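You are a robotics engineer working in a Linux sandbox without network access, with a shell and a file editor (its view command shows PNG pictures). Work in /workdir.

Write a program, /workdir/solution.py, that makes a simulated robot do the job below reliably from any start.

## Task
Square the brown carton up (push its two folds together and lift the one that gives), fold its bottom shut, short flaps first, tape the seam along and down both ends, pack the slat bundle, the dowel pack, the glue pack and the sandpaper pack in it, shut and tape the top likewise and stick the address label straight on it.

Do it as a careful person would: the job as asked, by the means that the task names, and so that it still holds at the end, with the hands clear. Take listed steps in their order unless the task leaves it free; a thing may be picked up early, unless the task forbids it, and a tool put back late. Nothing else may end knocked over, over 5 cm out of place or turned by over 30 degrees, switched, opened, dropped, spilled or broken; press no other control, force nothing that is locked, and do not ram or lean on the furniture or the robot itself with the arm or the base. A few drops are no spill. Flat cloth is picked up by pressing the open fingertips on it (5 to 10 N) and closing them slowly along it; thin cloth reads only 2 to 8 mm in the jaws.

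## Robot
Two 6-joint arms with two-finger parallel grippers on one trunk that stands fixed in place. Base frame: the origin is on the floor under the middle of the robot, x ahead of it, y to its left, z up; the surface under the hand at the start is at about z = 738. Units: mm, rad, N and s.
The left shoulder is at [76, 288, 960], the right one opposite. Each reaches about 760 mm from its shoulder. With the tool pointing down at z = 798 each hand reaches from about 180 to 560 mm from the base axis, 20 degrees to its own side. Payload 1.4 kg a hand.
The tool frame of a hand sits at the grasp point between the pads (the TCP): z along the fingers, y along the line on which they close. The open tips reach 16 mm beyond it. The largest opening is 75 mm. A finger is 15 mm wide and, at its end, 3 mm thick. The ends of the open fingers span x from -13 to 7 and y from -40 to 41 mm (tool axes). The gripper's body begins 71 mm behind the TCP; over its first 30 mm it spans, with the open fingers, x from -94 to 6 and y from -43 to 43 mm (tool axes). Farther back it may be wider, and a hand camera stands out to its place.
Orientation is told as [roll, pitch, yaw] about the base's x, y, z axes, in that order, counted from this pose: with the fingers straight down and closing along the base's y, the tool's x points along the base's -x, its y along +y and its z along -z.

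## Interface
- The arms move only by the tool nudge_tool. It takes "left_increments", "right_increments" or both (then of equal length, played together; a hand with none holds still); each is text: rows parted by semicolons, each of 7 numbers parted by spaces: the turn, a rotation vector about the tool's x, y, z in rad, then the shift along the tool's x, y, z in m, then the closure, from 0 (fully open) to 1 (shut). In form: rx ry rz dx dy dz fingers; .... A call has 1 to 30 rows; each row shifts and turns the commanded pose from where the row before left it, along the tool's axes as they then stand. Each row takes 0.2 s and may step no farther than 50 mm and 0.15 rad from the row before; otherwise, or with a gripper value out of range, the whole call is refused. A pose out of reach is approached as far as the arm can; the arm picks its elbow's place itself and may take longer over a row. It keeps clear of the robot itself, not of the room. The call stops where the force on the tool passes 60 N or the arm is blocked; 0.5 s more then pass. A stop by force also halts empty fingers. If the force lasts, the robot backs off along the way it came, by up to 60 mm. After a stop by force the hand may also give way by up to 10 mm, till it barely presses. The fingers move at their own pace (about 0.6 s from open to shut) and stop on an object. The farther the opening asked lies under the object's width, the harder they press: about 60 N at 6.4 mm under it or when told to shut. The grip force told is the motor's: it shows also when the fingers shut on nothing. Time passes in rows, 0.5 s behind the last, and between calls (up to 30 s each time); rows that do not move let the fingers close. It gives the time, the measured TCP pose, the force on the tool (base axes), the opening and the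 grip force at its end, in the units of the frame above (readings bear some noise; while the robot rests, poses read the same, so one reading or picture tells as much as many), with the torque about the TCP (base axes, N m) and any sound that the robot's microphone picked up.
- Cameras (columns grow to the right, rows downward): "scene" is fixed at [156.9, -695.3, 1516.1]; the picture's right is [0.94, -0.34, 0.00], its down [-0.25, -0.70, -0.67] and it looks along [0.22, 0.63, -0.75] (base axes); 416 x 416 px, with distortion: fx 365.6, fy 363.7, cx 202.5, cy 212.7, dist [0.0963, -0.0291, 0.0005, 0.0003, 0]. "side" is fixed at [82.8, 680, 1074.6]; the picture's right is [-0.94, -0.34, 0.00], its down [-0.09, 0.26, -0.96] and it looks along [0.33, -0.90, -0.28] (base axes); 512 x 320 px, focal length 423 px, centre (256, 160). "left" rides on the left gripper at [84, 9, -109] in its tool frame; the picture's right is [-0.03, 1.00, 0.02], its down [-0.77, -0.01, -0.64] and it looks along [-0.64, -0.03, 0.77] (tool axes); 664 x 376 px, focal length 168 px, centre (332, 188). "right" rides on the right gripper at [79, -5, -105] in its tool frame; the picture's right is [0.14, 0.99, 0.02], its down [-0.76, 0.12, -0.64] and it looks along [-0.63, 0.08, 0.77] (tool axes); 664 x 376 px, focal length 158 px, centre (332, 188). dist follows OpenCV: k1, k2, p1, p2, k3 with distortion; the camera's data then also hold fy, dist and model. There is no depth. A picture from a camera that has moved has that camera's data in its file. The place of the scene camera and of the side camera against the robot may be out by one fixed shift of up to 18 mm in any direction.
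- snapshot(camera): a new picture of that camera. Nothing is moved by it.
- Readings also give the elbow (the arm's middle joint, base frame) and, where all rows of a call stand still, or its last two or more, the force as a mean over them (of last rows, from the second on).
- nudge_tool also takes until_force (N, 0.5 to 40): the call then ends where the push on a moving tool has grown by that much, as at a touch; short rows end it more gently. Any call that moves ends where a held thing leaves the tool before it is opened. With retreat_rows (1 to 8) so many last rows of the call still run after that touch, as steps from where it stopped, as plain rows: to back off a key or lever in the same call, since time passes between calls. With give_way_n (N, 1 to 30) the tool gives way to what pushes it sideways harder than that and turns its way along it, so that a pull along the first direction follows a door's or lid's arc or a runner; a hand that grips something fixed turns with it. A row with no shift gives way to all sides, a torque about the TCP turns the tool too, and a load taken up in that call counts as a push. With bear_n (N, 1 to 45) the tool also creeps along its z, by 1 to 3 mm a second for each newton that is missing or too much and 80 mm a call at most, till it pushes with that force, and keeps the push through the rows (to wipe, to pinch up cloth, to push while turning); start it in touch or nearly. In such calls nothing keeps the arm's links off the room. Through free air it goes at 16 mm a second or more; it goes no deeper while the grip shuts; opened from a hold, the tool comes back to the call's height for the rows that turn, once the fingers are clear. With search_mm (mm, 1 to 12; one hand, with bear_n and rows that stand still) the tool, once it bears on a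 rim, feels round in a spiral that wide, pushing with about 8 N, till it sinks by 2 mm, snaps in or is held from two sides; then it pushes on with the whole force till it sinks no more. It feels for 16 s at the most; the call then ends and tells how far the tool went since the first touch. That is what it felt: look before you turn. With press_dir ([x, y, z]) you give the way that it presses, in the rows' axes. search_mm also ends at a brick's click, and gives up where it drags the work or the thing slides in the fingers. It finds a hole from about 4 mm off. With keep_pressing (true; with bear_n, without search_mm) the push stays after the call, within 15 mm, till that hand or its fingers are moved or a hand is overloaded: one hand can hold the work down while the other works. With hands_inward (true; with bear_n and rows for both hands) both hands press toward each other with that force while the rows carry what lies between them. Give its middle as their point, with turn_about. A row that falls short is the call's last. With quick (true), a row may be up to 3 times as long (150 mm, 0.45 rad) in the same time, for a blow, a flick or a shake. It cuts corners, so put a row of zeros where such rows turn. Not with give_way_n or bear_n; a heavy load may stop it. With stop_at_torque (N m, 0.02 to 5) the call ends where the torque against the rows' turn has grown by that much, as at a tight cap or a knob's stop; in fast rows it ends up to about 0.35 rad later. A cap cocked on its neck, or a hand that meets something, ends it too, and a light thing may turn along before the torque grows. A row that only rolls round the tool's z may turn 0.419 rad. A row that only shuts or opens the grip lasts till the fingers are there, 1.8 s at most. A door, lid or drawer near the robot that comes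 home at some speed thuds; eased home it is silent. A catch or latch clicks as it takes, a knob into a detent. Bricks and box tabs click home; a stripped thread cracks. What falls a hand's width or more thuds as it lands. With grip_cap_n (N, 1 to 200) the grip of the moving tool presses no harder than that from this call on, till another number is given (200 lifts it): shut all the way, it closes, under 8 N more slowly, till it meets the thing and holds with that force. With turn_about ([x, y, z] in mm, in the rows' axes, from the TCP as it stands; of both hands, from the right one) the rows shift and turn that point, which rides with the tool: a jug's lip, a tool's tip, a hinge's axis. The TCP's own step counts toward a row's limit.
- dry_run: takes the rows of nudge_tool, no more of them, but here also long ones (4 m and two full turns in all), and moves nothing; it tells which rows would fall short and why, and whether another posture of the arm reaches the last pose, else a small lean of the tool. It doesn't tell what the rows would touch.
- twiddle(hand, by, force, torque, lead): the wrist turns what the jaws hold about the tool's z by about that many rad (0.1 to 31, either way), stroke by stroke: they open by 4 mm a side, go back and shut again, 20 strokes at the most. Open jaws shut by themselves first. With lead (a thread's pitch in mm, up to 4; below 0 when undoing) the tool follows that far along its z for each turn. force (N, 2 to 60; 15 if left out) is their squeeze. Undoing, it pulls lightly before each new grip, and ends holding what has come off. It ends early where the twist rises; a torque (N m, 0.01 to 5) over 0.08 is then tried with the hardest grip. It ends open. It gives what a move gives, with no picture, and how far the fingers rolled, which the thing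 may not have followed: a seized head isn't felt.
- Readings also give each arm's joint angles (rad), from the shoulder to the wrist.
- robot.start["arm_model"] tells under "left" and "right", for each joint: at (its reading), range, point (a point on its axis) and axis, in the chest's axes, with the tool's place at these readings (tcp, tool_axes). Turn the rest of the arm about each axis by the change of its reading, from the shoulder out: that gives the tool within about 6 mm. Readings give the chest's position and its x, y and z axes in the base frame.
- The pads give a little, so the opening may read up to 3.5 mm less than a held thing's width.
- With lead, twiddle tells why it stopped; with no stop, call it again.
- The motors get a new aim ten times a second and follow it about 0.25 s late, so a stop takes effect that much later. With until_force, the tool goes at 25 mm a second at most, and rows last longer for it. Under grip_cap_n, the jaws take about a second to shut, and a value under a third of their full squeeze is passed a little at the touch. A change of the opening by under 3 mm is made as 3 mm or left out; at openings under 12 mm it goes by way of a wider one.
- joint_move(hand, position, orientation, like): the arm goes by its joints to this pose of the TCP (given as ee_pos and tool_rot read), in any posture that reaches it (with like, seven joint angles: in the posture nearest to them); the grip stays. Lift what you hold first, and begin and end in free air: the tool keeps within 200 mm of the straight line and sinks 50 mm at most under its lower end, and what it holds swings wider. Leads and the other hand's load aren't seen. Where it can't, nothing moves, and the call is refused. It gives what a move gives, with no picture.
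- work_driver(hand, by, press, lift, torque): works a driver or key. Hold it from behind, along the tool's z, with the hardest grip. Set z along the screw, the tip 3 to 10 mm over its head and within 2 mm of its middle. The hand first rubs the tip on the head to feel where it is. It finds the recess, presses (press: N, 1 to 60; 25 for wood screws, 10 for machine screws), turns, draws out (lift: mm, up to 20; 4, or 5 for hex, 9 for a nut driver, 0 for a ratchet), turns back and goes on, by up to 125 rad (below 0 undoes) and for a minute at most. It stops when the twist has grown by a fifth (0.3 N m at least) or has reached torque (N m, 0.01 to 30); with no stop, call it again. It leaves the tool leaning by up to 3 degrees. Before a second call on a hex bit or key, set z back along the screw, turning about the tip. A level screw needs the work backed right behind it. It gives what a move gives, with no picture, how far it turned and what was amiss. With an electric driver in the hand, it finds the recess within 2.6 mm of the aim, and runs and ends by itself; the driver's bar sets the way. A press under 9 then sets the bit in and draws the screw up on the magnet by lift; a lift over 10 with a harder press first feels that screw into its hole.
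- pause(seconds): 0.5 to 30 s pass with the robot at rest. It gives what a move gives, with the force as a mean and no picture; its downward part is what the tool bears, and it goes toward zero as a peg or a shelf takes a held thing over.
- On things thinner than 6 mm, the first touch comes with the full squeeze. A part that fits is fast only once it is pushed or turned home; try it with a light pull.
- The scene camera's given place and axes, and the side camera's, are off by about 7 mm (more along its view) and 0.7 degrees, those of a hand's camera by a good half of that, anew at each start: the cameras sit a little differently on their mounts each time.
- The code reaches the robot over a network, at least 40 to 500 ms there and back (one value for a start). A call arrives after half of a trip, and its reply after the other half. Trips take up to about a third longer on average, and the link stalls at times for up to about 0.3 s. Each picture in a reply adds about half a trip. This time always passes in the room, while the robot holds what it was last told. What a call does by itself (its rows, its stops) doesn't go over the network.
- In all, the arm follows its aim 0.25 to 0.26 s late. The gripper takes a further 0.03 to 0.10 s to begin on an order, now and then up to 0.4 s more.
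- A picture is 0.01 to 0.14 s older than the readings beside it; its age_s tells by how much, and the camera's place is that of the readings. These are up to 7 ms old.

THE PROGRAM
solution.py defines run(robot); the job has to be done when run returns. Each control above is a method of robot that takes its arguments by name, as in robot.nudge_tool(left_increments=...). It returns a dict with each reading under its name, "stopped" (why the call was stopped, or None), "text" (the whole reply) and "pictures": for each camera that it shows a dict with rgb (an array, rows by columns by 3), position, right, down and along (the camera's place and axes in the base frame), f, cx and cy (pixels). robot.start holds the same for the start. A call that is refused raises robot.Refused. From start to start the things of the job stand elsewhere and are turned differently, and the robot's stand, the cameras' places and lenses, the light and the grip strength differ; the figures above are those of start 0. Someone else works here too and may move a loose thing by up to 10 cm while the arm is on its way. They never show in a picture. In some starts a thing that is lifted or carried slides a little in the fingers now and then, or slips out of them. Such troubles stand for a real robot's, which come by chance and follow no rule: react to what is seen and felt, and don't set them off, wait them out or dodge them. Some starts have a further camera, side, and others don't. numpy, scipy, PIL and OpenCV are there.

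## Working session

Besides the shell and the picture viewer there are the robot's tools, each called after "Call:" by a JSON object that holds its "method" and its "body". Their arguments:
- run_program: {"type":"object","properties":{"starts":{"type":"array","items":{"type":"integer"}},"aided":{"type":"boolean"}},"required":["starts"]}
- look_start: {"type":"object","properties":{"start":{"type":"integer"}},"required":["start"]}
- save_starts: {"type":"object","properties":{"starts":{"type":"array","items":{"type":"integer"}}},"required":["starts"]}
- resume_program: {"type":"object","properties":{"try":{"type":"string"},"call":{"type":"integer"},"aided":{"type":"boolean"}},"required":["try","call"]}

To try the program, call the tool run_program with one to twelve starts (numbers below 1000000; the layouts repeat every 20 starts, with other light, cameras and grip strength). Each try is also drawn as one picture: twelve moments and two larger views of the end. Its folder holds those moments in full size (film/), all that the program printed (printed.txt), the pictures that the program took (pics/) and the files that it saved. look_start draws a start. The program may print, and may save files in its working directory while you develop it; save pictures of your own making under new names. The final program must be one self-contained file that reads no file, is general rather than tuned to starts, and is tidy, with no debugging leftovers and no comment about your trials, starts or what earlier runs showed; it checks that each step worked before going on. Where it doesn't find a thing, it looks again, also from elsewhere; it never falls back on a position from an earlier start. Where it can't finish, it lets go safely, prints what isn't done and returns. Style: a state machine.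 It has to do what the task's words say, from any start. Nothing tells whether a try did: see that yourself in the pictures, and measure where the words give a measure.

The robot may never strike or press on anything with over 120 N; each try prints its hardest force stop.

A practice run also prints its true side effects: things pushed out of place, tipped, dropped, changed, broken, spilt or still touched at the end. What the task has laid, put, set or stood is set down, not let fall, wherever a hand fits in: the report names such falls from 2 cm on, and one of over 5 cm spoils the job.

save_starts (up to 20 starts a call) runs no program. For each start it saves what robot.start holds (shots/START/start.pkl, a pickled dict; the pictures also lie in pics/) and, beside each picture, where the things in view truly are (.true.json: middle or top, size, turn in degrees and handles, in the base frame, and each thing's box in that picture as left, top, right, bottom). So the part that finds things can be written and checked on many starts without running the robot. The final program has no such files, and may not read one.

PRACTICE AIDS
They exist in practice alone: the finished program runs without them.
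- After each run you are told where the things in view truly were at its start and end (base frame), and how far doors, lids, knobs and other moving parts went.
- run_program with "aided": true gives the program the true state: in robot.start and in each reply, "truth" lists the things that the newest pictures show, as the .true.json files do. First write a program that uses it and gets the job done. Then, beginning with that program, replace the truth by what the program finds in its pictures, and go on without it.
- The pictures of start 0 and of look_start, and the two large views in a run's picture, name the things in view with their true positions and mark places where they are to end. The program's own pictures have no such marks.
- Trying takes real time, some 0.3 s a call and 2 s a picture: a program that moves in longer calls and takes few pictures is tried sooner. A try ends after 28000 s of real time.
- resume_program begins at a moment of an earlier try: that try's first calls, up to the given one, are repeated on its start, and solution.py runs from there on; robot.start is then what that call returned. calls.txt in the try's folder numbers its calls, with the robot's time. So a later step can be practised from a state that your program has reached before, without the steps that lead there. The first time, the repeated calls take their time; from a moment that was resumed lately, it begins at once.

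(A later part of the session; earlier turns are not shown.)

Call:
{"method": "run_program", "body": {"starts": [147,154,160,161,162,163,165,166,167,169,171,176], "aided": true}}

```text
start 147: the program ran to its end; ended at 1088 s after 352 calls; force stops 0; side effects: carton front bottom is still touched; picture: runs/089_start147/film.png
truly, at the start (base frame, mm): brown carton middle [343.0, -137.0, 735.0], turned -115.0 degrees; slat bundle middle [357.0, 106.0, 745.0], turned 26.0 degrees; brown carton inside top [302.0, -119.0, 822.0], turned -115.0 degrees; dowel pack middle [539.0, 117.0, 749.0], turned 43.0 degrees; glue pack middle [610.0, -22.0, 750.0], turned 19.0 degrees; sandpaper pack middle [443.0, 288.0, 745.0], turned -82.0 degrees; address label middle [522.0, -434.0, 809.0], turned -105.0 degrees; brown carton back wall middle [272.0, -292.0, 745.0], turned to 178.0 degrees (shut 90.0, open 0.0); brown carton back top flap middle [357.0, -331.0, 745.0], turned to 0.0 degrees (shut 90.0, open 0.0); brown carton left bottom flap middle [276.0, -68.0, 742.0], turned to 0.0 degrees (shut 90.0, open 0.0); brown carton left wall middle [357.0, -105.0, 742.0], turned to 2.0 degrees (shut 90.0, open 0.0); brown carton front top flap middle [428.0, -176.0, 735.0], turned to 0.0 degrees (shut 90.0, open 0.0); brown carton back bottom flap middle [187.0, -252.0, 745.0], turned to 0.0 degrees (shut 90.0, open 0.0); brown carton left top flap middle [439.0, -143.0, 742.0], turned to 0.0 degrees (shut 90.0, open 0.0); brown carton front bottom flap middle [257.0, -98.0, 735.0], turned to 0.0 degrees (shut 90.0, open 0.0); label feeder middle [547.0, -440.0, 771.0], turned -105.0 degrees
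truly, at the end (base frame, mm): brown carton middle [246.0, 45.0, 803.0], turned -91.0 degrees; slat bundle middle [317.0, 360.0, 745.0], turned 80.0 degrees; brown carton inside top [254.0, 45.0, 901.0], turned -91.0 degrees; dowel pack middle [539.0, 380.0, 749.0], turned 81.0 degrees; glue pack middle [559.0, -276.0, 750.0], turned -79.0 degrees; sandpaper pack middle [442.0, 397.0, 745.0], turned -20.0 degrees; address label middle [522.0, -434.0, 809.0], turned -105.0 degrees; label feeder middle [547.0, -440.0, 771.0], turned -105.0 degrees; red tape gun middle [405.0, -590.0, 762.0], turned -8.0 degrees; brown carton left bottom flap middle [214.0, 133.0, 920.0], turned to 0.5 degrees (shut 90.0, open 0.0); brown carton left wall middle [290.0, 133.0, 872.0], turned to 67.0 degrees (shut 90.0, open 0.0); brown carton right wall middle [286.0, -111.0, 871.0], turned to 67.0 degrees (shut 90.0, open 0.0); brown carton right bottom flap middle [210.0, -110.0, 918.0], turned to 0.0 degrees (shut 90.0, open 0.0); brown carton left top flap middle [366.0, 132.0, 824.0], turned to -0.4 degrees (shut 90.0, open 0.0); brown carton right top flap middle [362.0, -112.0, 823.0], turned to 0.5 degrees (shut 90.0, open 0.0); brown carton back wall middle [330.0, -23.0, 939.0], turned to 113.0 degrees (shut 90.0, open 0.0)
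truly, parts that move: brown carton back wall turns from 90 (shut) to 0 (open) degrees: 178 at the start, 45 to 178 on the way, 113 at the end; brown carton back top flap turns from 90 (shut) to 0 (open) degrees: 0 at the start, 0 to 1.7 on the way, 1 at the end; brown carton left bottom flap turns from 90 (shut) to 0 (open) degrees: 0 at the start, -1.6 to 1.7 on the way, 0.5 at the end; brown carton left wall turns from 90 (shut) to 0 (open) degrees: 2 at the start, 2 to 135 on the way, 67 at the end; brown carton front top flap turns from 90 (shut) to 0 (open) degrees: 0 at the start, 0 to 7.6 on the way, 1.9 at the end; brown carton back bottom flap turns from 90 (shut) to 0 (open) degrees: 0 at the start, -20.9 to 0 on the way, -4.8 at the end; brown carton left top flap turns from 90 (shut) to 0 (open) degrees: 0 at the start, -0.5 to 2.7 on the way, -0.4 at the end; brown carton front bottom flap turns from 90 (shut) to 0 (open) degrees: 0 at the start, -1.6 to 11.3 on the way, 3.4 at the end
stand up: the move ended early: out of reach
stand up: the carton isn't found
recover: the carton isn't found
recover: the carton isn't found
recover: the carton isn't found
recover: the carton isn't found
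recover: the carton isn't found
recover: the carton isn't found
Not done: shutting and taping its bottom, packing it, shutting and taping its top, sticking the label on

start 154: the program ran to its end; ended at 467 s after 243 calls; force stops 0; side effects: none; picture: runs/089_start154/film.png
truly, at the start (base frame, mm): brown carton middle [249.0, -142.0, 735.0], turned -121.0 degrees; slat bundle middle [428.0, 175.0, 745.0], turned 142.0 degrees; brown carton inside top [211.0, -120.0, 822.0], turned -121.0 degrees; dowel pack middle [444.0, -17.0, 749.0], turned -74.0 degrees; glue pack middle [581.0, -81.0, 750.0], turned -62.0 degrees; sandpaper pack middle [413.0, -267.0, 745.0], turned -138.0 degrees; address label middle [254.0, -546.0, 809.0], turned -121.0 degrees; brown carton back top flap middle [244.0, -336.0, 745.0], turned to 0.0 degrees (shut 90.0, open 0.0); brown carton front top flap middle [330.0, -190.0, 735.0], turned to 0.0 degrees (shut 90.0, open 0.0); brown carton left top flap middle [345.0, -158.0, 742.0], turned to 0.0 degrees (shut 90.0, open 0.0); brown carton back wall middle [163.0, -289.0, 745.0], turned to 178.0 degrees (shut 90.0, open 0.0); brown carton left wall middle [267.0, -112.0, 742.0], turned to 2.0 degrees (shut 90.0, open 0.0); brown carton back bottom flap middle [82.0, -241.0, 745.0], turned to 0.0 degrees (shut 90.0, open 0.0); brown carton front bottom flap middle [168.0, -95.0, 735.0], turned to 0.0 degrees (shut 90.0, open 0.0); brown carton left bottom flap middle [190.0, -66.0, 742.0], turned to 0.0 degrees (shut 90.0, open 0.0); label feeder middle [277.0, -559.0, 771.0], turned -121.0 degrees
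truly, at the end (base frame, mm): brown carton middle [248.0, -142.0, 735.0], turned -123.0 degrees; slat bundle middle [580.0, 216.0, 745.0], turned 120.0 degrees; brown carton inside top [210.0, -117.0, 822.0], turned -123.0 degrees; dowel pack middle [421.0, 376.0, 749.0], turned 0.0 degrees; glue pack middle [386.0, -640.0, 750.0], turned -120.0 degrees; sandpaper pack middle [362.0, -438.0, 745.0], turned -120.0 degrees; address label middle [255.0, -546.0, 809.0], turned -121.0 degrees; label feeder middle [277.0, -559.0, 771.0], turned -121.0 degrees; carton leaflet middle [609.0, -398.0, 866.0], turned -121.0 degrees; brown carton back top flap middle [234.0, -335.0, 745.0], turned to 0.1 degrees (shut 90.0, open 0.0); brown carton front top flap middle [326.0, -192.0, 735.0], turned to -0.0 degrees (shut 90.0, open 0.0); brown carton back wall middle [155.0, -284.0, 745.0], turned to 178.0 degrees (shut 90.0, open 0.0); brown carton left top flap middle [342.0, -161.0, 742.0], turned to 0.3 degrees (shut 90.0, open 0.0)
truly, parts that move: brown carton back top flap turns from 90 (shut) to 0 (open) degrees: 0 at the start, 0 to 0.1 on the way, 0.1 at the end; brown carton front top flap turns from 90 (shut) to 0 (open) degrees: 0 at the start, 0 to 0 on the way, -0 at the end; brown carton left top flap turns from 90 (shut) to 0 (open) degrees: 0 at the start, 0 to 0.4 on the way, 0.3 at the end; brown carton back wall turns from 90 (shut) to 0 (open) degrees: 178 at the start, 178 to 178 on the way, 178 at the end; brown carton left wall turns from 90 (shut) to 0 (open) degrees: 2 at the start, 2 to 2 on the way, 2 at the end; brown carton back bottom flap turns from 90 (shut) to 0 (open) degrees: 0 at the start, 0 to 0 on the way, 0 at the end; brown carton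 front bottom flap turns from 90 (shut) to 0 (open) degrees: 0 at the start, 0 to 0.1 on the way, 0.1 at the end; brown carton left bottom flap turns from 90 (shut) to 0 (open) degrees: 0 at the start, 0 to 0 on the way, 0 at the end
lay out: the fingers have come down on something
lay out: the carton has moved
lay out: the move ended early: out of reach
lay out: the move ended early: out of reach
lay out: the carton has moved
lay out: the move ended early: out of reach
lay out: the move ended early: out of reach
lay out: the move ended early: out of reach
Not done: squaring the carton, shutting and taping its bottom, packing it, shutting and taping its top, sticking the label on

start 160: the program ran to its end; ended at 2271 s after 961 calls; force stops 0; side effects: none; picture: runs/089_start160/film.png
truly, at the start (base frame, mm): brown carton middle [326.0, -129.0, 740.0], turned -94.0 degrees; slat bundle middle [342.0, 55.0, 750.0], turned -11.0 degrees; brown carton inside top [281.0, -125.0, 827.0], turned -94.0 degrees; dowel pack middle [316.0, 240.0, 754.0], turned -93.0 degrees; glue pack middle [571.0, -87.0, 755.0], turned 47.0 degrees; sandpaper pack middle [569.0, 123.0, 750.0], turned 93.0 degrees; address label middle [509.0, -488.0, 814.0], turned -94.0 degrees; brown carton back wall middle [313.0, -298.0, 750.0], turned to 178.0 degrees (shut 90.0, open 0.0); brown carton back top flap middle [407.0, -305.0, 750.0], turned to 0.0 degrees (shut 90.0, open 0.0); brown carton back bottom flap middle [219.0, -291.0, 750.0], turned to 0.0 degrees (shut 90.0, open 0.0); brown carton right wall middle [310.0, -333.0, 743.0], turned to 2.0 degrees (shut 90.0, open 0.0); brown carton left wall middle [328.0, -94.0, 747.0], turned to 2.0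 degrees (shut 90.0, open 0.0); brown carton left bottom flap middle [239.0, -87.0, 747.0], turned to 0.0 degrees (shut 90.0, open 0.0); brown carton right top flap middle [400.0, -340.0, 743.0], turned to -0.0 degrees (shut 90.0, open 0.0); brown carton right bottom flap middle [221.0, -326.0, 743.0], turned to -0.0 degrees (shut 90.0, open 0.0); brown carton front top flap middle [419.0, -136.0, 740.0], turned to 0.0 degrees (shut 90.0, open 0.0)
truly, at the end (base frame, mm): brown carton middle [466.0, 31.0, 791.0], turned -63.0 degrees; slat bundle middle [415.0, 11.0, 757.0], turned 114.0 degrees; brown carton inside top [389.0, -8.0, 746.0], turned -63.0 degrees; dowel pack middle [350.0, -14.0, 784.0], turned 111.0 degrees; glue pack middle [417.0, 0.0, 786.0], turned 114.0 degrees; sandpaper pack middle [345.0, -3.0, 757.0], turned -69.0 degrees; address label middle [349.0, -28.0, 844.0], turned 28.0 degrees; red tape gun middle [294.0, -571.0, 767.0], turned -32.0 degrees; label feeder middle [535.0, -490.0, 776.0], turned -94.0 degrees; brown carton right top flap middle [424.0, -79.0, 838.0], turned to 89.8 degrees (shut 90.0, open 0.0); brown carton right wall middle [443.0, -117.0, 791.0], turned to 89.9 degrees (shut 90.0, open 0.0); brown carton left wall middle [334.0, 100.0, 791.0], turned to 89.9 degrees (shut 90.0, open 0.0); brown carton left top flap middle [353.0, 62.0, 838.0], turned to 89.8 degrees (shut 90.0, open 0.0)
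truly, parts that move: brown carton back wall turns from 90 (shut) to 0 (open) degrees: 178 at the start, 45 to 178 on the way, 90.1 at the end; brown carton back top flap turns from 90 (shut) to 0 (open) degrees: 0 at the start, -21.8 to 90.3 on the way, 90 at the end; brown carton back bottom flap turns from 90 (shut) to 0 (open) degrees: 0 at the start, -22.9 to 90.3 on the way, 90 at the end; brown carton right wall turns from 90 (shut) to 0 (open) degrees: 2 at the start, 2 to 135 on the way, 89.9 at the end; brown carton left wall turns from 90 (shut) to 0 (open) degrees: 2 at the start, 2 to 135 on the way, 89.9 at the end; brown carton left bottom flap turns from 90 (shut) to 0 (open) degrees: 0 at the start, 0 to 162.5 on the way, 89.7 at the end; brown carton right top flap turns from 90 (shut) to 0 (open) degrees: -0 at the start, -0 to 112.8 on the way, 89.8 at the end; brown carton right bottom flap turns from 90 (shut) to 0 (open) degrees: -0 at the start, -0.7 to 151.4 on the way, 89.7 at the end

start 161: the program ran to its end; ended at 1853 s after 914 calls; force stops 0; side effects: none; picture: runs/089_start161/film.png
truly, at the start (base frame, mm): brown carton middle [365.0, 106.0, 750.0], turned -54.0 degrees; slat bundle middle [406.0, 437.0, 760.0], turned -125.0 degrees; brown carton inside top [329.0, 80.0, 836.0], turned -54.0 degrees; dowel pack middle [254.0, 376.0, 764.0], turned 35.0 degrees; glue pack middle [581.0, 242.0, 765.0], turned -59.0 degrees; sandpaper pack middle [598.0, 100.0, 760.0], turned 136.0 degrees; address label middle [758.0, -226.0, 823.0], turned -83.0 degrees; brown carton front bottom flap middle [289.0, 51.0, 750.0], turned to 0.0 degrees (shut 90.0, open 0.0); brown carton left bottom flap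 middle [272.0, 81.0, 757.0], turned to 0.0 degrees (shut 90.0, open 0.0); brown carton left wall middle [344.0, 135.0, 757.0], turned to 2.0 degrees (shut 90.0, open 0.0); brown carton left top flap middle [417.0, 188.0, 757.0], turned to 0.0 degrees (shut 90.0, open 0.0); brown carton back bottom flap middle [390.0, -86.0, 760.0], turned to 0.0 degrees (shut 90.0, open 0.0); brown carton front top flap middle [441.0, 162.0, 750.0], turned to 0.0 degrees (shut 90.0, open 0.0); brown carton right bottom flap middle [413.0, -112.0, 753.0], turned to -0.0 degrees (shut 90.0, open 0.0); brown carton back wall middle [465.0, -31.0, 760.0], turned to 178.0 degrees (shut 90.0, open 0.0); brown carton right wall middle [486.0, -59.0, 753.0], turned to 2.0 degrees (shut 90.0, open 0.0)
truly, at the end (base frame, mm): brown carton middle [472.0, 25.0, 800.0], turned -68.0 degrees; slat bundle middle [422.0, 9.0, 767.0], turned -70.0 degrees; brown carton inside top [391.0, -8.0, 756.0], turned -68.0 degrees; dowel pack middle [357.0, -21.0, 794.0], turned 112.0 degrees; glue pack middle [415.0, 32.0, 796.0], turned 109.0 degrees; sandpaper pack middle [347.0, 1.0, 767.0], turned -67.0 degrees; address label middle [353.0, -24.0, 853.0], turned 22.0 degrees; red tape gun middle [518.0, -362.0, 777.0], turned -30.0 degrees; brown carton right wall middle [437.0, -121.0, 800.0], turned to 89.9 degrees (shut 90.0, open 0.0); brown carton right top flap middle [421.0, -81.0, 847.0], turned to 89.9 degrees (shut 90.0, open 0.0); brown carton left wall middle [346.0, 105.0, 800.0], turned to 89.9 degrees (shut 90.0, open 0.0); brown carton left top flap middle [362.0, 65.0, 847.0], turned to 89.9 degrees (shut 90.0, open 0.0)
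truly, parts that move: brown carton front bottom flap turns from 90 (shut) to 0 (open) degrees: 0 at the start, -0.1 to 90.3 on the way, 90 at the end; brown carton left bottom flap turns from 90 (shut) to 0 (open) degrees: 0 at the start, -0.5 to 154.2 on the way, 89.7 at the end; brown carton left wall turns from 90 (shut) to 0 (open) degrees: 2 at the start, 2 to 135 on the way, 89.9 at the end; brown carton left top flap turns from 90 (shut) to 0 (open) degrees: 0 at the start, 0 to 111.8 on the way, 89.9 at the end; brown carton back bottom flap turns from 90 (shut) to 0 (open) degrees: 0 at the start, -22.2 to 90.4 on the way, 90 at the end; brown carton front top flap turns from 90 (shut) to 0 (open) degrees: 0 at the start, -2.4 to 90.3 on the way, 90.2 at the end; brown carton right bottom flap turns from 90 (shut) to 0 (open) degrees: -0 at the start, -0.7 to 158.4 on the way, 89.7 at the end; brown carton back wall turns from 90 (shut) to 0 (open) degrees: 178 at the start, 45 to 178 on the way, 90.1 at the end

start 162: the program ran to its end; ended at 1866 s after 970 calls; force stops 0; side effects: none; picture: runs/089_start162/film.png
truly, at the start (base frame, mm): brown carton middle [310.0, -5.0, 750.0], turned -101.0 degrees; slat bundle middle [300.0, 189.0, 760.0], turned 173.0 degrees; brown carton inside top [267.0, 4.0, 837.0], turned -101.0 degrees; dowel pack middle [563.0, 44.0, 764.0], turned 70.0 degrees; glue pack middle [467.0, 284.0, 765.0], turned -17.0 degrees; sandpaper pack middle [375.0, 353.0, 760.0], turned -146.0 degrees; address label middle [450.0, -384.0, 824.0], turned -101.0 degrees; brown carton left wall middle [317.0, 30.0, 757.0], turned to 2.0 degrees (shut 90.0, open 0.0); brown carton front bottom flap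 middle [218.0, 13.0, 750.0], turned to 0.0 degrees (shut 90.0, open 0.0); brown carton back wall middle [278.0, -172.0, 760.0], turned to 178.0 degrees (shut 90.0, open 0.0); brown carton left bottom flap middle [229.0, 47.0, 757.0], turned to 0.0 degrees (shut 90.0, open 0.0); brown carton back bottom flap middle [186.0, -154.0, 760.0], turned to 0.0 degrees (shut 90.0, open 0.0); brown carton front top flap middle [402.0, -23.0, 750.0], turned to 0.0 degrees (shut 90.0, open 0.0); brown carton left top flap middle [405.0, 12.0, 757.0], turned to 0.0 degrees (shut 90.0, open 0.0); brown carton back top flap middle [370.0, -190.0, 760.0], turned to 0.0 degrees (shut 90.0, open 0.0); red tape gun middle [244.0, -445.0, 777.0], turned 3.0 degrees
truly, at the end (base frame, mm): brown carton middle [438.0, 4.0, 801.0], turned -72.0 degrees; slat bundle middle [385.0, -10.0, 767.0], turned -76.0 degrees; brown carton inside top [355.0, -22.0, 756.0], turned -72.0 degrees; dowel pack middle [307.0, -9.0, 795.0], turned -80.0 degrees; glue pack middle [380.0, 12.0, 796.0], turned -77.0 degrees; sandpaper pack middle [312.0, -8.0, 767.0], turned -79.0 degrees; address label middle [405.0, -10.0, 853.0], turned 18.0 degrees; label feeder middle [475.0, -389.0, 786.0], turned -101.0 degrees; red tape gun middle [252.0, -458.0, 777.0], turned 8.0 degrees; brown carton right wall middle [392.0, -139.0, 801.0], turned to 89.9 degrees (shut 90.0, open 0.0); brown carton right top flap middle [379.0, -97.0, 848.0], turned to 89.9 degrees (shut 90.0, open 0.0); brown carton left wall middle [318.0, 93.0, 801.0], turned to 89.9 degrees (shut 90.0, open 0.0); brown carton left top flap middle [331.0, 52.0, 848.0], turned to 89.9 degrees (shut 90.0, open 0.0); brown carton back top flap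 middle [313.0, -36.0, 851.0], turned to 90.1 degrees (shut 90.0, open 0.0)
truly, parts that move: brown carton left wall turns from 90 (shut) to 0 (open) degrees: 2 at the start, 2 to 135 on the way, 89.9 at the end; brown carton front bottom flap turns from 90 (shut) to 0 (open) degrees: 0 at the start, 0 to 90.4 on the way, 90 at the end; brown carton back wall turns from 90 (shut) to 0 (open) degrees: 178 at the start, 45 to 178 on the way, 90.1 at the end; brown carton left bottom flap turns from 90 (shut) to 0 (open) degrees: 0 at the start, 0 to 160.1 on the way, 89.7 at the end; brown carton back bottom flap turns from 90 (shut) to 0 (open) degrees: 0 at the start, -22.7 to 90.3 on the way, 90 at the end; brown carton front top flap turns from 90 (shut) to 0 (open) degrees: 0 at the start, -1.9 to 90.3 on the way, 90.1 at the end; brown carton left top flap turns from 90 (shut) to 0 (open) degrees: 0 at the start, -1 to 110.6 on the way, 89.9 at the end; brown carton back top flap turns from 90 (shut) to 0 (open) degrees: 0 at the start, -20.7 to 90.3 on the way, 90.1 at the end

start 163: the program ran to its end; ended at 2087 s after 983 calls; force stops 0; side effects: none; picture: runs/089_start163/film.png
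truly, at the start (base frame, mm): brown carton middle [406.0, 112.0, 752.0], turned -59.0 degrees; slat bundle middle [263.0, 341.0, 761.0], turned 94.0 degrees; brown carton inside top [368.0, 88.0, 838.0], turned -59.0 degrees; dowel pack middle [347.0, 347.0, 765.0], turned 50.0 degrees; glue pack middle [472.0, 388.0, 766.0], turned 159.0 degrees; sandpaper pack middle [640.0, 223.0, 761.0], turned -51.0 degrees; address label middle [659.0, -269.0, 825.0], turned -102.0 degrees; brown carton front bottom flap middle [326.0, 63.0, 752.0], turned to 0.0 degrees (shut 90.0, open 0.0); brown carton left bottom flap middle [311.0, 95.0, 758.0], turned to 0.0 degrees (shut 90.0, open 0.0); brown carton back bottom flap middle [415.0, -82.0, 761.0], turned to 0.0 degrees (shut 90.0, open 0.0); brown carton left wall middle [388.0, 142.0, 758.0], turned to 2.0 degrees (shut 90.0, open 0.0); brown carton left top flap middle [465.0, 188.0, 758.0], turned to 0.0 degrees (shut 90.0, open 0.0); brown carton back wall middle [495.0, -33.0, 761.0], turned to 178.0 degrees (shut 90.0, open 0.0); brown carton front top flap middle [487.0, 160.0, 752.0], turned to 0.0 degrees (shut 90.0, open 0.0); brown carton back top flap middle [575.0, 15.0, 761.0], turned to 0.0 degrees (shut 90.0, open 0.0); red tape gun middle [421.0, -314.0, 779.0], turned -31.0 degrees
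truly, at the end (base frame, mm): brown carton middle [446.0, -29.0, 802.0], turned -74.0 degrees; slat bundle middle [397.0, -38.0, 769.0], turned 104.0 degrees; brown carton inside top [363.0, -53.0, 758.0], turned -74.0 degrees; dowel pack middle [322.0, -40.0, 795.0], turned 105.0 degrees; glue pack middle [389.0, -17.0, 797.0], turned 105.0 degrees; sandpaper pack middle [325.0, -38.0, 768.0], turned 104.0 degrees; address label middle [331.0, -55.0, 855.0], turned 16.0 degrees; red tape gun middle [422.0, -314.0, 779.0], turned -38.0 degrees; brown carton right top flap middle [384.0, -129.0, 849.0], turned to 89.7 degrees (shut 90.0, open 0.0); brown carton right wall middle [396.0, -171.0, 802.0], turned to 89.9 degrees (shut 90.0, open 0.0); brown carton back top flap middle [321.0, -65.0, 853.0], turned to 89.7 degrees (shut 90.0, open 0.0); brown carton front top flap middle [405.0, -41.0, 853.0], turned to 90.0 degrees (shut 90.0, open 0.0); brown carton back wall middle [279.0, -77.0, 802.0], turned to 90.1 degrees (shut 90.0, open 0.0); brown carton left wall middle [329.0, 64.0, 802.0], turned to 89.9 degrees (shut 90.0, open 0.0)
truly, parts that move: brown carton front bottom flap turns from 90 (shut) to 0 (open) degrees: 0 at the start, -2.3 to 90.5 on the way, 90 at the end; brown carton left bottom flap turns from 90 (shut) to 0 (open) degrees: 0 at the start, -1 to 160.1 on the way, 89.7 at the end; brown carton back bottom flap turns from 90 (shut) to 0 (open) degrees: 0 at the start, -17.3 to 90.4 on the way, 90 at the end; brown carton left wall turns from 90 (shut) to 0 (open) degrees: 2 at the start, 2 to 135 on the way, 89.9 at the end; brown carton left top flap turns from 90 (shut) to 0 (open) degrees: 0 at the start, 0 to 109.8 on the way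, 89.7 at the end; brown carton back wall turns from 90 (shut) to 0 (open) degrees: 178 at the start, 45 to 178 on the way, 90.1 at the end; brown carton front top flap turns from 90 (shut) to 0 (open) degrees: 0 at the start, -1.4 to 90.3 on the way, 90 at the end; brown carton back top flap turns from 90 (shut) to 0 (open) degrees: 0 at the start, -20.3 to 90.3 on the way, 89.7 at the end
tape: the move ended early: stopped in row 8 (right hand): the held thing left the tool; the commanded pose is now the measured one

start 165: the program ran to its end; ended at 1833 s after 871 calls; force stops 0; side effects: none; picture: runs/089_start165/film.png
truly, at the start (base frame, mm): brown carton middle [253.0, 16.0, 743.0], turned -90.0 degrees; slat bundle middle [331.0, 262.0, 752.0], turned -170.0 degrees; brown carton inside top [208.0, 16.0, 829.0], turned -90.0 degrees; dowel pack middle [310.0, 343.0, 756.0], turned -34.0 degrees; glue pack middle [477.0, 31.0, 757.0], turned 16.0 degrees; sandpaper pack middle [522.0, 357.0, 752.0], turned -97.0 degrees; address label middle [512.0, -216.0, 816.0], turned -84.0 degrees; red tape gun middle [478.0, -415.0, 770.0], turned 58.0 degrees; brown carton left top flap middle [342.0, 51.0, 749.0], turned to 0.0 degrees (shut 90.0, open 0.0); brown carton left wall middle [252.0, 51.0, 749.0], turned to 2.0 degrees (shut 90.0, open 0.0); brown carton left bottom flap middle [162.0, 51.0, 749.0], turned to 0.0 degrees (shut 90.0, open 0.0); brown carton front top flap middle [346.0, 16.0, 743.0], turned to 0.0 degrees (shut 90.0, open 0.0); brown carton right top flap middle [344.0, -189.0, 746.0], turned to -0.0 degrees (shut 90.0, open 0.0); label feeder middle [538.0, -213.0, 778.0], turned -84.0 degrees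; brown carton front bottom flap middle [159.0, 15.0, 743.0], turned to 0.0 degrees (shut 90.0, open 0.0); brown carton right wall middle [254.0, -189.0, 746.0], turned to 2.0 degrees (shut 90.0, open 0.0)
truly, at the end (base frame, mm): brown carton middle [279.0, -17.0, 793.0], turned 113.0 degrees; slat bundle middle [325.0, 6.0, 760.0], turned 108.0 degrees; brown carton inside top [358.0, 17.0, 749.0], turned 113.0 degrees; dowel pack middle [410.0, 21.0, 784.0], turned -69.0 degrees; glue pack middle [329.0, -12.0, 787.0], turned -73.0 degrees; sandpaper pack middle [410.0, 21.0, 758.0], turned 111.0 degrees; address label middle [512.0, -216.0, 816.0], turned -84.0 degrees; red tape gun middle [485.0, -435.0, 770.0], turned 52.0 degrees; label feeder middle [538.0, -213.0, 778.0], turned -84.0 degrees; brown carton right top flap middle [328.0, 89.0, 842.0], turned to 87.5 degrees (shut 90.0, open 0.0); brown carton right wall middle [311.0, 129.0, 793.0], turned to 89.9 degrees (shut 90.0, open 0.0); brown carton left wall middle [406.0, -95.0, 793.0], turned to 89.9 degrees (shut 90.0, open 0.0); brown carton left top flap middle [389.0, -55.0, 842.0], turned to 87.4 degrees (shut 90.0, open 0.0); brown carton back top flap middle [407.0, 38.0, 870.0], turned to 52.1 degrees (shut 90.0, open 0.0)
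truly, parts that move: brown carton left top flap turns from 90 (shut) to 0 (open) degrees: 0 at the start, 0 to 107.1 on the way, 87.4 at the end; brown carton left wall turns from 90 (shut) to 0 (open) degrees: 2 at the start, 2 to 135 on the way, 89.9 at the end; brown carton left bottom flap turns from 90 (shut) to 0 (open) degrees: 0 at the start, 0 to 158.6 on the way, 89.7 at the end; brown carton front top flap turns from 90 (shut) to 0 (open) degrees: 0 at the start, -1.4 to 90.3 on the way, 51.5 at the end; brown carton right top flap turns from 90 (shut) to 0 (open) degrees: -0 at the start, -0.7 to 114 on the way, 87.5 at the end; brown carton front bottom flap turns from 90 (shut) to 0 (open) degrees: 0 at the start, -1.8 to 90.4 on the way, 90 at the end; brown carton right wall turns from 90 (shut) to 0 (open) degrees: 2 at the start, 2 to 135 on the way, 89.9 at the end; brown carton back top flap turns from 90 (shut) to 0 (open) degrees: 0 at the start, -20.5 to 90.3 on the way, 52.1 at the end
tape: the move ended early: stopped in row 10 (right hand): the held thing left the tool; the commanded pose is now the measured one
pack: the slat bundle has moved
tape: there is no room to tape the seam
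tape: there is no room to tape the seam
tape: there is no room to tape the seam
tape: there is no room to tape the seam
tape: there is no room to tape the seam
tape: there is no room to tape the seam
Not done: shutting and taping its top, sticking the label on

start 166: the program ran to its end; ended at 2005 s after 943 calls; force stops 0; side effects: none; picture: runs/089_start166/film.png
truly, at the start (base frame, mm): brown carton middle [379.0, 44.0, 732.0], turned -64.0 degrees; slat bundle middle [357.0, 212.0, 742.0], turned 23.0 degrees; brown carton inside top [339.0, 24.0, 819.0], turned -64.0 degrees; dowel pack middle [404.0, 449.0, 747.0], turned 153.0 degrees; glue pack middle [506.0, 299.0, 748.0], turned -84.0 degrees; sandpaper pack middle [604.0, 135.0, 743.0], turned 83.0 degrees; address label middle [661.0, -267.0, 805.0], turned -80.0 degrees; brown carton left top flap middle [445.0, 114.0, 739.0], turned to 0.0 degrees (shut 90.0, open 0.0); brown carton left wall middle [364.0, 75.0, 739.0], turned to 2.0 degrees (shut 90.0, open 0.0); brown carton front bottom flap middle [295.0, 3.0, 732.0], turned to 0.0 degrees (shut 90.0, open 0.0); brown carton left bottom flap middle [283.0, 36.0, 739.0], turned to 0.0 degrees (shut 90.0, open 0.0); brown carton front top flap middle [464.0, 84.0, 732.0], turned to 0.0 degrees (shut 90.0, open 0.0); brown carton back bottom flap middle [368.0, -150.0, 742.0], turned to 0.0 degrees (shut 90.0, open 0.0); brown carton back wall middle [453.0, -110.0, 742.0], turned to 178.0 degrees (shut 90.0, open 0.0); brown carton back top flap middle [537.0, -69.0, 742.0], turned to 0.0 degrees (shut 90.0, open 0.0); red tape gun middle [412.0, -320.0, 759.0], turned 8.0 degrees
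truly, at the end (base frame, mm): brown carton middle [501.0, 31.0, 783.0], turned -68.0 degrees; slat bundle middle [444.0, 6.0, 749.0], turned 109.0 degrees; brown carton inside top [420.0, -2.0, 738.0], turned -68.0 degrees; dowel pack middle [370.0, -4.0, 778.0], turned -76.0 degrees; glue pack middle [437.0, 25.0, 779.0], turned 108.0 degrees; sandpaper pack middle [372.0, 3.0, 749.0], turned 107.0 degrees; address label middle [372.0, -19.0, 835.0], turned 22.0 degrees; red tape gun middle [411.0, -325.0, 759.0], turned 13.0 degrees; brown carton left wall middle [374.0, 111.0, 783.0], turned to 89.9 degrees (shut 90.0, open 0.0); brown carton left top flap middle [391.0, 71.0, 830.0], turned to 89.9 degrees (shut 90.0, open 0.0); brown carton right top flap middle [450.0, -75.0, 830.0], turned to 89.9 degrees (shut 90.0, open 0.0); brown carton right wall middle [466.0, -115.0, 783.0], turned to 89.9 degrees (shut 90.0, open 0.0)
truly, parts that move: brown carton left top flap turns from 90 (shut) to 0 (open) degrees: 0 at the start, 0 to 108.2 on the way, 89.9 at the end; brown carton left wall turns from 90 (shut) to 0 (open) degrees: 2 at the start, 2 to 135 on the way, 89.9 at the end; brown carton front bottom flap turns from 90 (shut) to 0 (open) degrees: 0 at the start, -0.6 to 90.4 on the way, 90.1 at the end; brown carton left bottom flap turns from 90 (shut) to 0 (open) degrees: 0 at the start, -0.2 to 157.3 on the way, 89.7 at the end; brown carton front top flap turns from 90 (shut) to 0 (open) degrees: 0 at the start, -0.3 to 90.3 on the way, 90.1 at the end; brown carton back bottom flap turns from 90 (shut) to 0 (open) degrees: 0 at the start, -19.5 to 90.3 on the way, 90 at the end; brown carton back wall turns from 90 (shut) to 0 (open) degrees: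 178 at the start, 45 to 178 on the way, 90.1 at the end; brown carton back top flap turns from 90 (shut) to 0 (open) degrees: 0 at the start, -20.7 to 90.3 on the way, 90.2 at the end

start 167: the program ran to its end; ended at 2325 s after 1140 calls; force stops 0; side effects: none; picture: runs/089_start167/film.png
truly, at the start (base frame, mm): brown carton middle [343.0, -137.0, 735.0], turned -115.0 degrees; slat bundle middle [357.0, 106.0, 745.0], turned 26.0 degrees; brown carton inside top [302.0, -119.0, 822.0], turned -115.0 degrees; dowel pack middle [539.0, 117.0, 749.0], turned 43.0 degrees; glue pack middle [610.0, -22.0, 750.0], turned 19.0 degrees; sandpaper pack middle [443.0, 288.0, 745.0], turned -82.0 degrees; address label middle [522.0, -434.0, 809.0], turned -105.0 degrees; brown carton back wall middle [272.0, -292.0, 745.0], turned to 178.0 degrees (shut 90.0, open 0.0); brown carton back top flap middle [357.0, -331.0, 745.0], turned to 0.0 degrees (shut 90.0, open 0.0); brown carton left wall middle [357.0, -105.0, 742.0], turned to 2.0 degrees (shut 90.0, open 0.0); brown carton back bottom flap middle [187.0, -252.0, 745.0], turned to 0.0 degrees (shut 90.0, open 0.0); brown carton front top flap middle [428.0, -176.0, 735.0], turned to 0.0 degrees (shut 90.0, open 0.0); brown carton left top flap middle [439.0, -143.0, 742.0], turned to 0.0 degrees (shut 90.0, open 0.0); brown carton front bottom flap middle [257.0, -98.0, 735.0], turned to 0.0 degrees (shut 90.0, open 0.0); brown carton left bottom flap middle [276.0, -68.0, 742.0], turned to 0.0 degrees (shut 90.0, open 0.0); label feeder middle [547.0, -440.0, 771.0], turned -105.0 degrees
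truly, at the end (base frame, mm): brown carton middle [461.0, 43.0, 786.0], turned -60.0 degrees; slat bundle middle [418.0, 15.0, 752.0], turned 121.0 degrees; brown carton inside top [386.0, -1.0, 741.0], turned -60.0 degrees; dowel pack middle [353.0, -5.0, 779.0], turned 122.0 degrees; glue pack middle [418.0, 15.0, 781.0], turned 122.0 degrees; sandpaper pack middle [347.0, 1.0, 752.0], turned 122.0 degrees; address label middle [354.0, -30.0, 839.0], turned 29.0 degrees; label feeder middle [547.0, -440.0, 771.0], turned -105.0 degrees; red tape gun middle [408.0, -598.0, 762.0], turned -2.0 degrees; brown carton left top flap middle [347.0, 67.0, 833.0], turned to 89.8 degrees (shut 90.0, open 0.0); brown carton left wall middle [325.0, 104.0, 786.0], turned to 89.9 degrees (shut 90.0, open 0.0); brown carton right top flap middle [426.0, -69.0, 833.0], turned to 89.8 degrees (shut 90.0, open 0.0); brown carton right wall middle [448.0, -106.0, 786.0], turned to 89.9 degrees (shut 90.0, open 0.0)
truly, parts that move: brown carton back wall turns from 90 (shut) to 0 (open) degrees: 178 at the start, 45 to 178 on the way, 90.1 at the end; brown carton back top flap turns from 90 (shut) to 0 (open) degrees: 0 at the start, -20.7 to 90.3 on the way, 89.8 at the end; brown carton left wall turns from 90 (shut) to 0 (open) degrees: 2 at the start, 2 to 135 on the way, 89.9 at the end; brown carton back bottom flap turns from 90 (shut) to 0 (open) degrees: 0 at the start, -21.1 to 90.4 on the way, 90 at the end; brown carton front top flap turns from 90 (shut) to 0 (open) degrees: 0 at the start, -2.6 to 90.3 on the way, 90 at the end; brown carton left top flap turns from 90 (shut) to 0 (open) degrees: 0 at the start, -1.5 to 104.2 on the way, 89.8 at the end; brown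 carton front bottom flap turns from 90 (shut) to 0 (open) degrees: 0 at the start, -2.2 to 90.3 on the way, 90 at the end; brown carton left bottom flap turns from 90 (shut) to 0 (open) degrees: 0 at the start, 0 to 153.5 on the way, 89.7 at the end
fold short: the flap hasn't gone down
fold short: the flap isn't between the fingers
fold long: the flap hasn't gone down

start 169: the program ran to its end; ended at 570 s after 298 calls; force stops 0; side effects: none; picture: runs/089_start169/film.png
truly, at the start (base frame, mm): brown carton middle [412.0, -93.0, 738.0], turned -84.0 degrees; slat bundle middle [380.0, 155.0, 748.0], turned 173.0 degrees; brown carton inside top [367.0, -98.0, 825.0], turned -84.0 degrees; dowel pack middle [625.0, -21.0, 754.0], turned -53.0 degrees; glue pack middle [542.0, 182.0, 755.0], turned -47.0 degrees; sandpaper pack middle [424.0, 291.0, 750.0], turned -135.0 degrees; address label middle [603.0, -431.0, 812.0], turned -123.0 degrees; brown carton front bottom flap middle [319.0, -104.0, 738.0], turned to 0.0 degrees (shut 90.0, open 0.0); brown carton left bottom flap middle [319.0, -69.0, 745.0], turned to 0.0 degrees (shut 90.0, open 0.0); brown carton back bottom flap middle [337.0, -273.0, 748.0], turned to 0.0 degrees (shut 90.0, open 0.0); brown carton left wall middle [408.0, -59.0, 745.0], turned to 2.0 degrees (shut 90.0, open 0.0); brown carton back wall middle [431.0, -262.0, 748.0], turned to 178.0 degrees (shut 90.0, open 0.0); brown carton front top flap middle [505.0, -83.0, 738.0], turned to 0.0 degrees (shut 90.0, open 0.0); brown carton left top flap middle [497.0, -49.0, 745.0], turned to 0.0 degrees (shut 90.0, open 0.0); brown carton back top flap middle [524.0, -252.0, 748.0], turned to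 0.0 degrees (shut 90.0, open 0.0); red tape gun middle [315.0, -515.0, 766.0], turned 58.0 degrees
truly, at the end (base frame, mm): brown carton middle [382.0, 82.0, 738.0], turned -89.0 degrees; slat bundle middle [401.0, 459.0, 748.0], turned 180.0 degrees; brown carton inside top [337.0, 82.0, 825.0], turned -89.0 degrees; dowel pack middle [629.0, -22.0, 754.0], turned -52.0 degrees; glue pack middle [440.0, 376.0, 755.0], turned -1.0 degrees; sandpaper pack middle [560.0, 339.0, 750.0], turned -80.0 degrees; address label middle [603.0, -431.0, 812.0], turned -123.0 degrees; red tape gun middle [315.0, -515.0, 766.0], turned 58.0 degrees; label feeder middle [624.0, -446.0, 774.0], turned -123.0 degrees; brown carton right wall middle [385.0, -123.0, 741.0], turned to 2.0 degrees (shut 90.0, open 0.0); brown carton right bottom flap middle [295.0, -124.0, 741.0], turned to 0.0 degrees (shut 90.0, open 0.0); brown carton left wall middle [381.0, 117.0, 745.0], turned to 2.0 degrees (shut 90.0, open 0.0)
truly, parts that move: brown carton front bottom flap turns from 90 (shut) to 0 (open) degrees: 0 at the start, 0 to 0 on the way, 0 at the end; brown carton left bottom flap turns from 90 (shut) to 0 (open) degrees: 0 at the start, 0 to 0 on the way, 0 at the end; brown carton back bottom flap turns from 90 (shut) to 0 (open) degrees: 0 at the start, 0 to 0 on the way, 0 at the end; brown carton left wall turns from 90 (shut) to 0 (open) degrees: 2 at the start, 2 to 2 on the way, 2 at the end; brown carton back wall turns from 90 (shut) to 0 (open) degrees: 178 at the start, 178 to 178 on the way, 178 at the end; brown carton front top flap turns from 90 (shut) to 0 (open) degrees: 0 at the start, 0 to 0 on the way, 0 at the end; brown carton left top flap turns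 from 90 (shut) to 0 (open) degrees: 0 at the start, 0 to 0 on the way, 0 at the end; brown carton back top flap turns from 90 (shut) to 0 (open) degrees: 0 at the start, 0 to 0 on the way, 0 at the end
clear space: the move ended early: out of reach
recover: the move ended early: out of reach
clear space: the move ended early: out of reach
clear space: the move ended early: out of reach
clear space: the move ended early: stopped in row 5 (left hand): the held thing left the tool; the commanded pose is now the measured one
clear space: the move ended early: out of reach
recover: the move ended early: out of reach
clear space: the move ended early: out of reach
clear space: the move ended early: out of reach
Not done: squaring the carton, shutting and taping its bottom, packing it, shutting and taping its top, sticking the label on

start 171: the program ran to its end; ended at 1921 s after 919 calls; force stops 0; side effects: none; picture: runs/089_start171/film.png
truly, at the start (base frame, mm): brown carton middle [355.0, -125.0, 747.0], turned -74.0 degrees; slat bundle middle [339.0, 62.0, 757.0], turned 10.0 degrees; brown carton inside top [312.0, -137.0, 834.0], turned -74.0 degrees; dowel pack middle [491.0, 251.0, 761.0], turned 164.0 degrees; glue pack middle [354.0, 172.0, 762.0], turned -174.0 degrees; sandpaper pack middle [606.0, 200.0, 757.0], turned 120.0 degrees; address label middle [635.0, -484.0, 821.0], turned -101.0 degrees; brown carton back wall middle [401.0, -288.0, 757.0], turned to 178.0 degrees (shut 90.0, open 0.0); brown carton front bottom flap middle [264.0, -150.0, 747.0], turned to 0.0 degrees (shut 90.0, open 0.0); brown carton back bottom flap middle [311.0, -314.0, 757.0], turned to 0.0 degrees (shut 90.0, open 0.0); brown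 carton left wall middle [345.0, -91.0, 754.0], turned to 2.0 degrees (shut 90.0, open 0.0); brown carton left bottom flap middle [258.0, -116.0, 754.0], turned to 0.0 degrees (shut 90.0, open 0.0); brown carton front top flap middle [445.0, -99.0, 747.0], turned to 0.0 degrees (shut 90.0, open 0.0); brown carton back top flap middle [491.0, -262.0, 757.0], turned to 0.0 degrees (shut 90.0, open 0.0); brown carton left top flap middle [431.0, -66.0, 754.0], turned to 0.0 degrees (shut 90.0, open 0.0); red tape gun middle [425.0, -556.0, 775.0], turned 68.0 degrees
truly, at the end (base frame, mm): brown carton middle [457.0, 9.0, 798.0], turned -70.0 degrees; slat bundle middle [411.0, -2.0, 765.0], turned 110.0 degrees; brown carton inside top [375.0, -21.0, 754.0], turned -70.0 degrees; dowel pack middle [341.0, -10.0, 791.0], turned -72.0 degrees; glue pack middle [403.0, 18.0, 793.0], turned -71.0 degrees; sandpaper pack middle [340.0, -6.0, 764.0], turned -72.0 degrees; address label middle [341.0, -35.0, 851.0], turned 21.0 degrees; red tape gun middle [431.0, -555.0, 775.0], turned 63.0 degrees; brown carton right wall middle [418.0, -135.0, 798.0], turned to 89.9 degrees (shut 90.0, open 0.0); brown carton right top flap middle [403.0, -95.0, 845.0], turned to 89.7 degrees (shut 90.0, open 0.0); label feeder middle [660.0, -489.0, 783.0], turned -101.0 degrees; brown carton left wall middle [333.0, 93.0, 798.0], turned to 89.9 degrees (shut 90.0, open 0.0); brown carton left top flap middle [348.0, 53.0, 845.0], turned to 89.7 degrees (shut 90.0, open 0.0); brown carton back top flap middle [334.0, -36.0, 849.0], turned to 89.8 degrees (shut 90.0, open 0.0)
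truly, parts that move: brown carton back wall turns from 90 (shut) to 0 (open) degrees: 178 at the start, 45 to 178 on the way, 90.1 at the end; brown carton front bottom flap turns from 90 (shut) to 0 (open) degrees: 0 at the start, -2.1 to 90.5 on the way, 90 at the end; brown carton back bottom flap turns from 90 (shut) to 0 (open) degrees: 0 at the start, -20.9 to 90.4 on the way, 90 at the end; brown carton left wall turns from 90 (shut) to 0 (open) degrees: 2 at the start, 2 to 135 on the way, 89.9 at the end; brown carton left bottom flap turns from 90 (shut) to 0 (open) degrees: 0 at the start, -0.6 to 160.8 on the way, 89.7 at the end; brown carton front top flap turns from 90 (shut) to 0 (open) degrees: 0 at the start, -1.3 to 90.3 on the way, 89.9 at the end; brown carton back top flap turns from 90 (shut) to 0 (open) degrees: 0 at the start, -17.5 to 90.3 on the way, 89.8 at the end; brown carton left top flap turns from 90 (shut) to 0 (open) degrees: 0 at the start, 0 to 105 on the way, 89.7 at the end

start 176: the program ran to its end; ended at 2191 s after 978 calls; force stops 0; side effects: none; picture: runs/089_start176/film.png
truly, at the start (base frame, mm): brown carton middle [458.0, 64.0, 751.0], turned -84.0 degrees; slat bundle middle [666.0, 217.0, 761.0], turned 110.0 degrees; brown carton inside top [413.0, 60.0, 838.0], turned -84.0 degrees; dowel pack middle [344.0, 250.0, 764.0], turned -29.0 degrees; glue pack middle [313.0, 464.0, 765.0], turned 139.0 degrees; sandpaper pack middle [551.0, 298.0, 761.0], turned 119.0 degrees; address label middle [631.0, -311.0, 824.0], turned -101.0 degrees; brown carton back bottom flap middle [381.0, -114.0, 761.0], turned to 0.0 degrees (shut 90.0, open 0.0); brown carton front bottom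 flap middle [364.0, 55.0, 751.0], turned to 0.0 degrees (shut 90.0, open 0.0); brown carton left bottom flap middle [365.0, 90.0, 758.0], turned to 0.0 degrees (shut 90.0, open 0.0); brown carton back wall middle [474.0, -105.0, 761.0], turned to 178.0 degrees (shut 90.0, open 0.0); brown carton left wall middle [454.0, 99.0, 758.0], turned to 2.0 degrees (shut 90.0, open 0.0); brown carton back top flap middle [568.0, -96.0, 761.0], turned to 0.0 degrees (shut 90.0, open 0.0); brown carton front top flap middle [551.0, 73.0, 751.0], turned to 0.0 degrees (shut 90.0, open 0.0); brown carton left top flap middle [544.0, 108.0, 758.0], turned to 0.0 degrees (shut 90.0, open 0.0); red tape gun middle [417.0, -335.0, 778.0], turned -16.0 degrees
truly, at the end (base frame, mm): brown carton middle [484.0, 20.0, 802.0], turned -71.0 degrees; slat bundle middle [432.0, 9.0, 768.0], turned -72.0 degrees; brown carton inside top [402.0, -9.0, 757.0], turned -71.0 degrees; dowel pack middle [365.0, -1.0, 793.0], turned 107.0 degrees; glue pack middle [424.0, 25.0, 796.0], turned -70.0 degrees; sandpaper pack middle [361.0, 4.0, 767.0], turned -74.0 degrees; address label middle [358.0, -26.0, 854.0], turned 20.0 degrees; red tape gun middle [409.0, -330.0, 778.0], turned -21.0 degrees; brown carton right wall middle [443.0, -124.0, 802.0], turned to 89.9 degrees (shut 90.0, open 0.0); brown carton right top flap middle [428.0, -83.0, 848.0], turned to 89.9 degrees (shut 90.0, open 0.0); brown carton left wall middle [361.0, 106.0, 802.0], turned to 89.9 degrees (shut 90.0, open 0.0); brown carton left top flap middle [376.0, 65.0, 848.0], turned to 89.9 degrees (shut 90.0, open 0.0); label feeder middle [657.0, -316.0, 787.0], turned -101.0 degrees
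truly, parts that move: brown carton back bottom flap turns from 90 (shut) to 0 (open) degrees: 0 at the start, -19.2 to 90.1 on the way, 90 at the end; brown carton front bottom flap turns from 90 (shut) to 0 (open) degrees: 0 at the start, 0 to 90.4 on the way, 90 at the end; brown carton left bottom flap turns from 90 (shut) to 0 (open) degrees: 0 at the start, -0.1 to 154.5 on the way, 89.7 at the end; brown carton back wall turns from 90 (shut) to 0 (open) degrees: 178 at the start, 45 to 178 on the way, 90.1 at the end; brown carton left wall turns from 90 (shut) to 0 (open) degrees: 2 at the start, 2 to 135 on the way, 89.9 at the end; brown carton back top flap turns from 90 (shut) to 0 (open) degrees: 0 at the start, -21.5 to 90.3 on the way, 90.1 at the end; brown carton front top flap turns from 90 (shut) to 0 (open) degrees: 0 at the start, -0.3 to 90.3 on the way, 90.1 at the end; brown carton left top flap turns from 90 (shut) to 0 (open) degrees: 0 at the start, 0 to 106.2 on the way, 89.9 at the end
```

```bash
cd /workdir/dev; for r in 147 154 169; do echo "## $r"; grep -B3 "TROUBLE.*out of reach" ../runs/089_start$r/out.txt | grep -v "^--\|glance\|see " | cut -c1-330 | head -9; done; sed -n 18,40p hook.py | cut -c1-250
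```

```text
## 147
   159 plan move the carton 32 r az52 tilt77 cam[7 -6 -4]
   >> 165 right hand out of reach, approached as far as the arm can: row 4 (row 4: the arm would meet the robot's body; short by 10.0 mm and 0.0 rad)
TROUBLE 165 stand_up the move ended early: out of reach 32 pinch>move>play>play
## 154
   124 plan push it along 34 l az-36 tilt20 cam[-10 1 -3] r az19 tilt40 cam[-8 3 -6]
   >> 132 right hand out of reach, approached as far as the arm can: row 3 (row 3: the arm would meet the robot's body; short by 5.0 mm and 0.0 rad)
TROUBLE 132 lay_out the move ended early: out of reach 34 slide_carton>shove>move>play>play
   141 plan push it along 12 l az-36 tilt20 cam[-8 6 -3] r az0 tilt0 cam[3 10 0]
   >> 151 right hand out of reach, approached as far as the arm can: row 5 (row 5: the arm would meet the robot's body; short by 5.0 mm and 0.017 rad)
TROUBLE 151 lay_out the move ended early: out of reach 12 slide_carton>shove>move>play>play
   176 plan push it along 34 l az-72 tilt20 cam[-3 9 -3] r az19 tilt40 cam[-8 3 -6]
   >> 187 right hand out of reach, approached as far as the arm can: row 4 (row 4: the arm would meet the robot's body; short by 9.0 mm and 0.035 rad)
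TROUBLE 187 lay_out the move ended early: out of reach 34 slide_carton>shove>move>play>play
## 169
   95 plan move the dowel pack 23 l az-40 tilt43 cam[-3 7 -7]
   >> 104 left hand out of reach, approached as far as the arm can: row 6 (row 6: the arm would meet the robot's body; short by 5.0 mm and 0.0 rad)
TROUBLE 104 clear_space the move ended early: out of reach 23 <genexpr>>shift_pack>carry_aside>put_down>move>play>play
     peek 105 axis 90 C(383 -3 y-89 p90 s88|0 0 0 0)  [235 -312 33] [159 -606 319]
== recover call 105 t 222 cpu 57
   >> 106 left hand out of reach, approached as far as the arm can: row 1 (row 1: the arm would meet the robot's body; short by 5.0 mm and 0.017 rad)
TROUBLE 106 recover the move ended early: out of reach 23 let_go>back_off>move>play>play
   124 plan move the dowel pack 15 l az-40 tilt43 cam[-3 7 -7]
   >> 136 left hand out of reach, approached as far as the arm can: row 2 (row 2: the arm would meet the robot's body; short by 5.0 mm and 0.0 rad)
        extra=[l for l in r['text'].split('\n') if l and not l.startswith(('stops so','time','left_','right_','chest')) and 'joints allow' not in l]
        if extra: LOG('   >>',s.n,*[e[:150] for e in extra])
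        return r
    def pause(s,**k): s.fresh={}; return s.take(s.r.pause(**k))
def true_carton(t,prior,top):
    A=[];B=[]; a=[v for v in (t.get('left wall',{}).get('now'),t.get('right wall',{}).get('now'),180-t['back wall']['now'] if 'back wall' in t else None) if v is not None]
    if not a: return None
    s,c=math.sin(rad(a[0])),math.cos(rad(a[0])); W=dict(front=(87*s,87*c,50.5),back=(-87*s,-87*c,50.5),left=(0,122,46.5),right=(0,-122,46.5))
    for n,(px,py,h) in W.items():
        for e,sg in(('top',1),('bottom',-1)):
            k='%s %s flap'%(n,e)
            if k in t: A.append([px,py,sg*h]); B.append(t[k]['pivot'])
        k=n+' wall' if n!='front' else 'brown carton'
        if k in t: A.append([px,py,0]); B.append(t[k]['centre'])
    A=np.array(A,float);B=np.array(B,float)
    if len(A)<3 or np.linalg.svd(A-A.mean(0))[1][1]<20: return None
    R=Rotation.align_vectors(B-B.mean(0),A-A.mean(0))[0].as_matrix(); p=B.mean(0)-R@A.mean(0)
    RP[0]=frame(p,R); top=top and R[2,2]>-.7; z=R[:,2]*(1 if top else -1); x=R[:,1]; lying=abs(z[2])<.7
    x=x*np.sign(np.cross(z,x)[2] if lying else x[:2]@(math.cos(prior.yaw),math.sin(prior.yaw))); M=np.column_stack([x,np.cross(z,x),z]).T@R
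    b=M@(*W['back'][:2],0); fl=list(prior[6:10]); miss=[]
    for n,w in W.items():
        d=M@(*w[:2],0); side=(0 if d[0]>0 else 2) if n in('left','right') else (1 if d[1]>0 else 3); k='%s %s flap'%(n,'top' if top else 'bottom')
        if k in t: fl[side]=rad(t[k]['now'])
```

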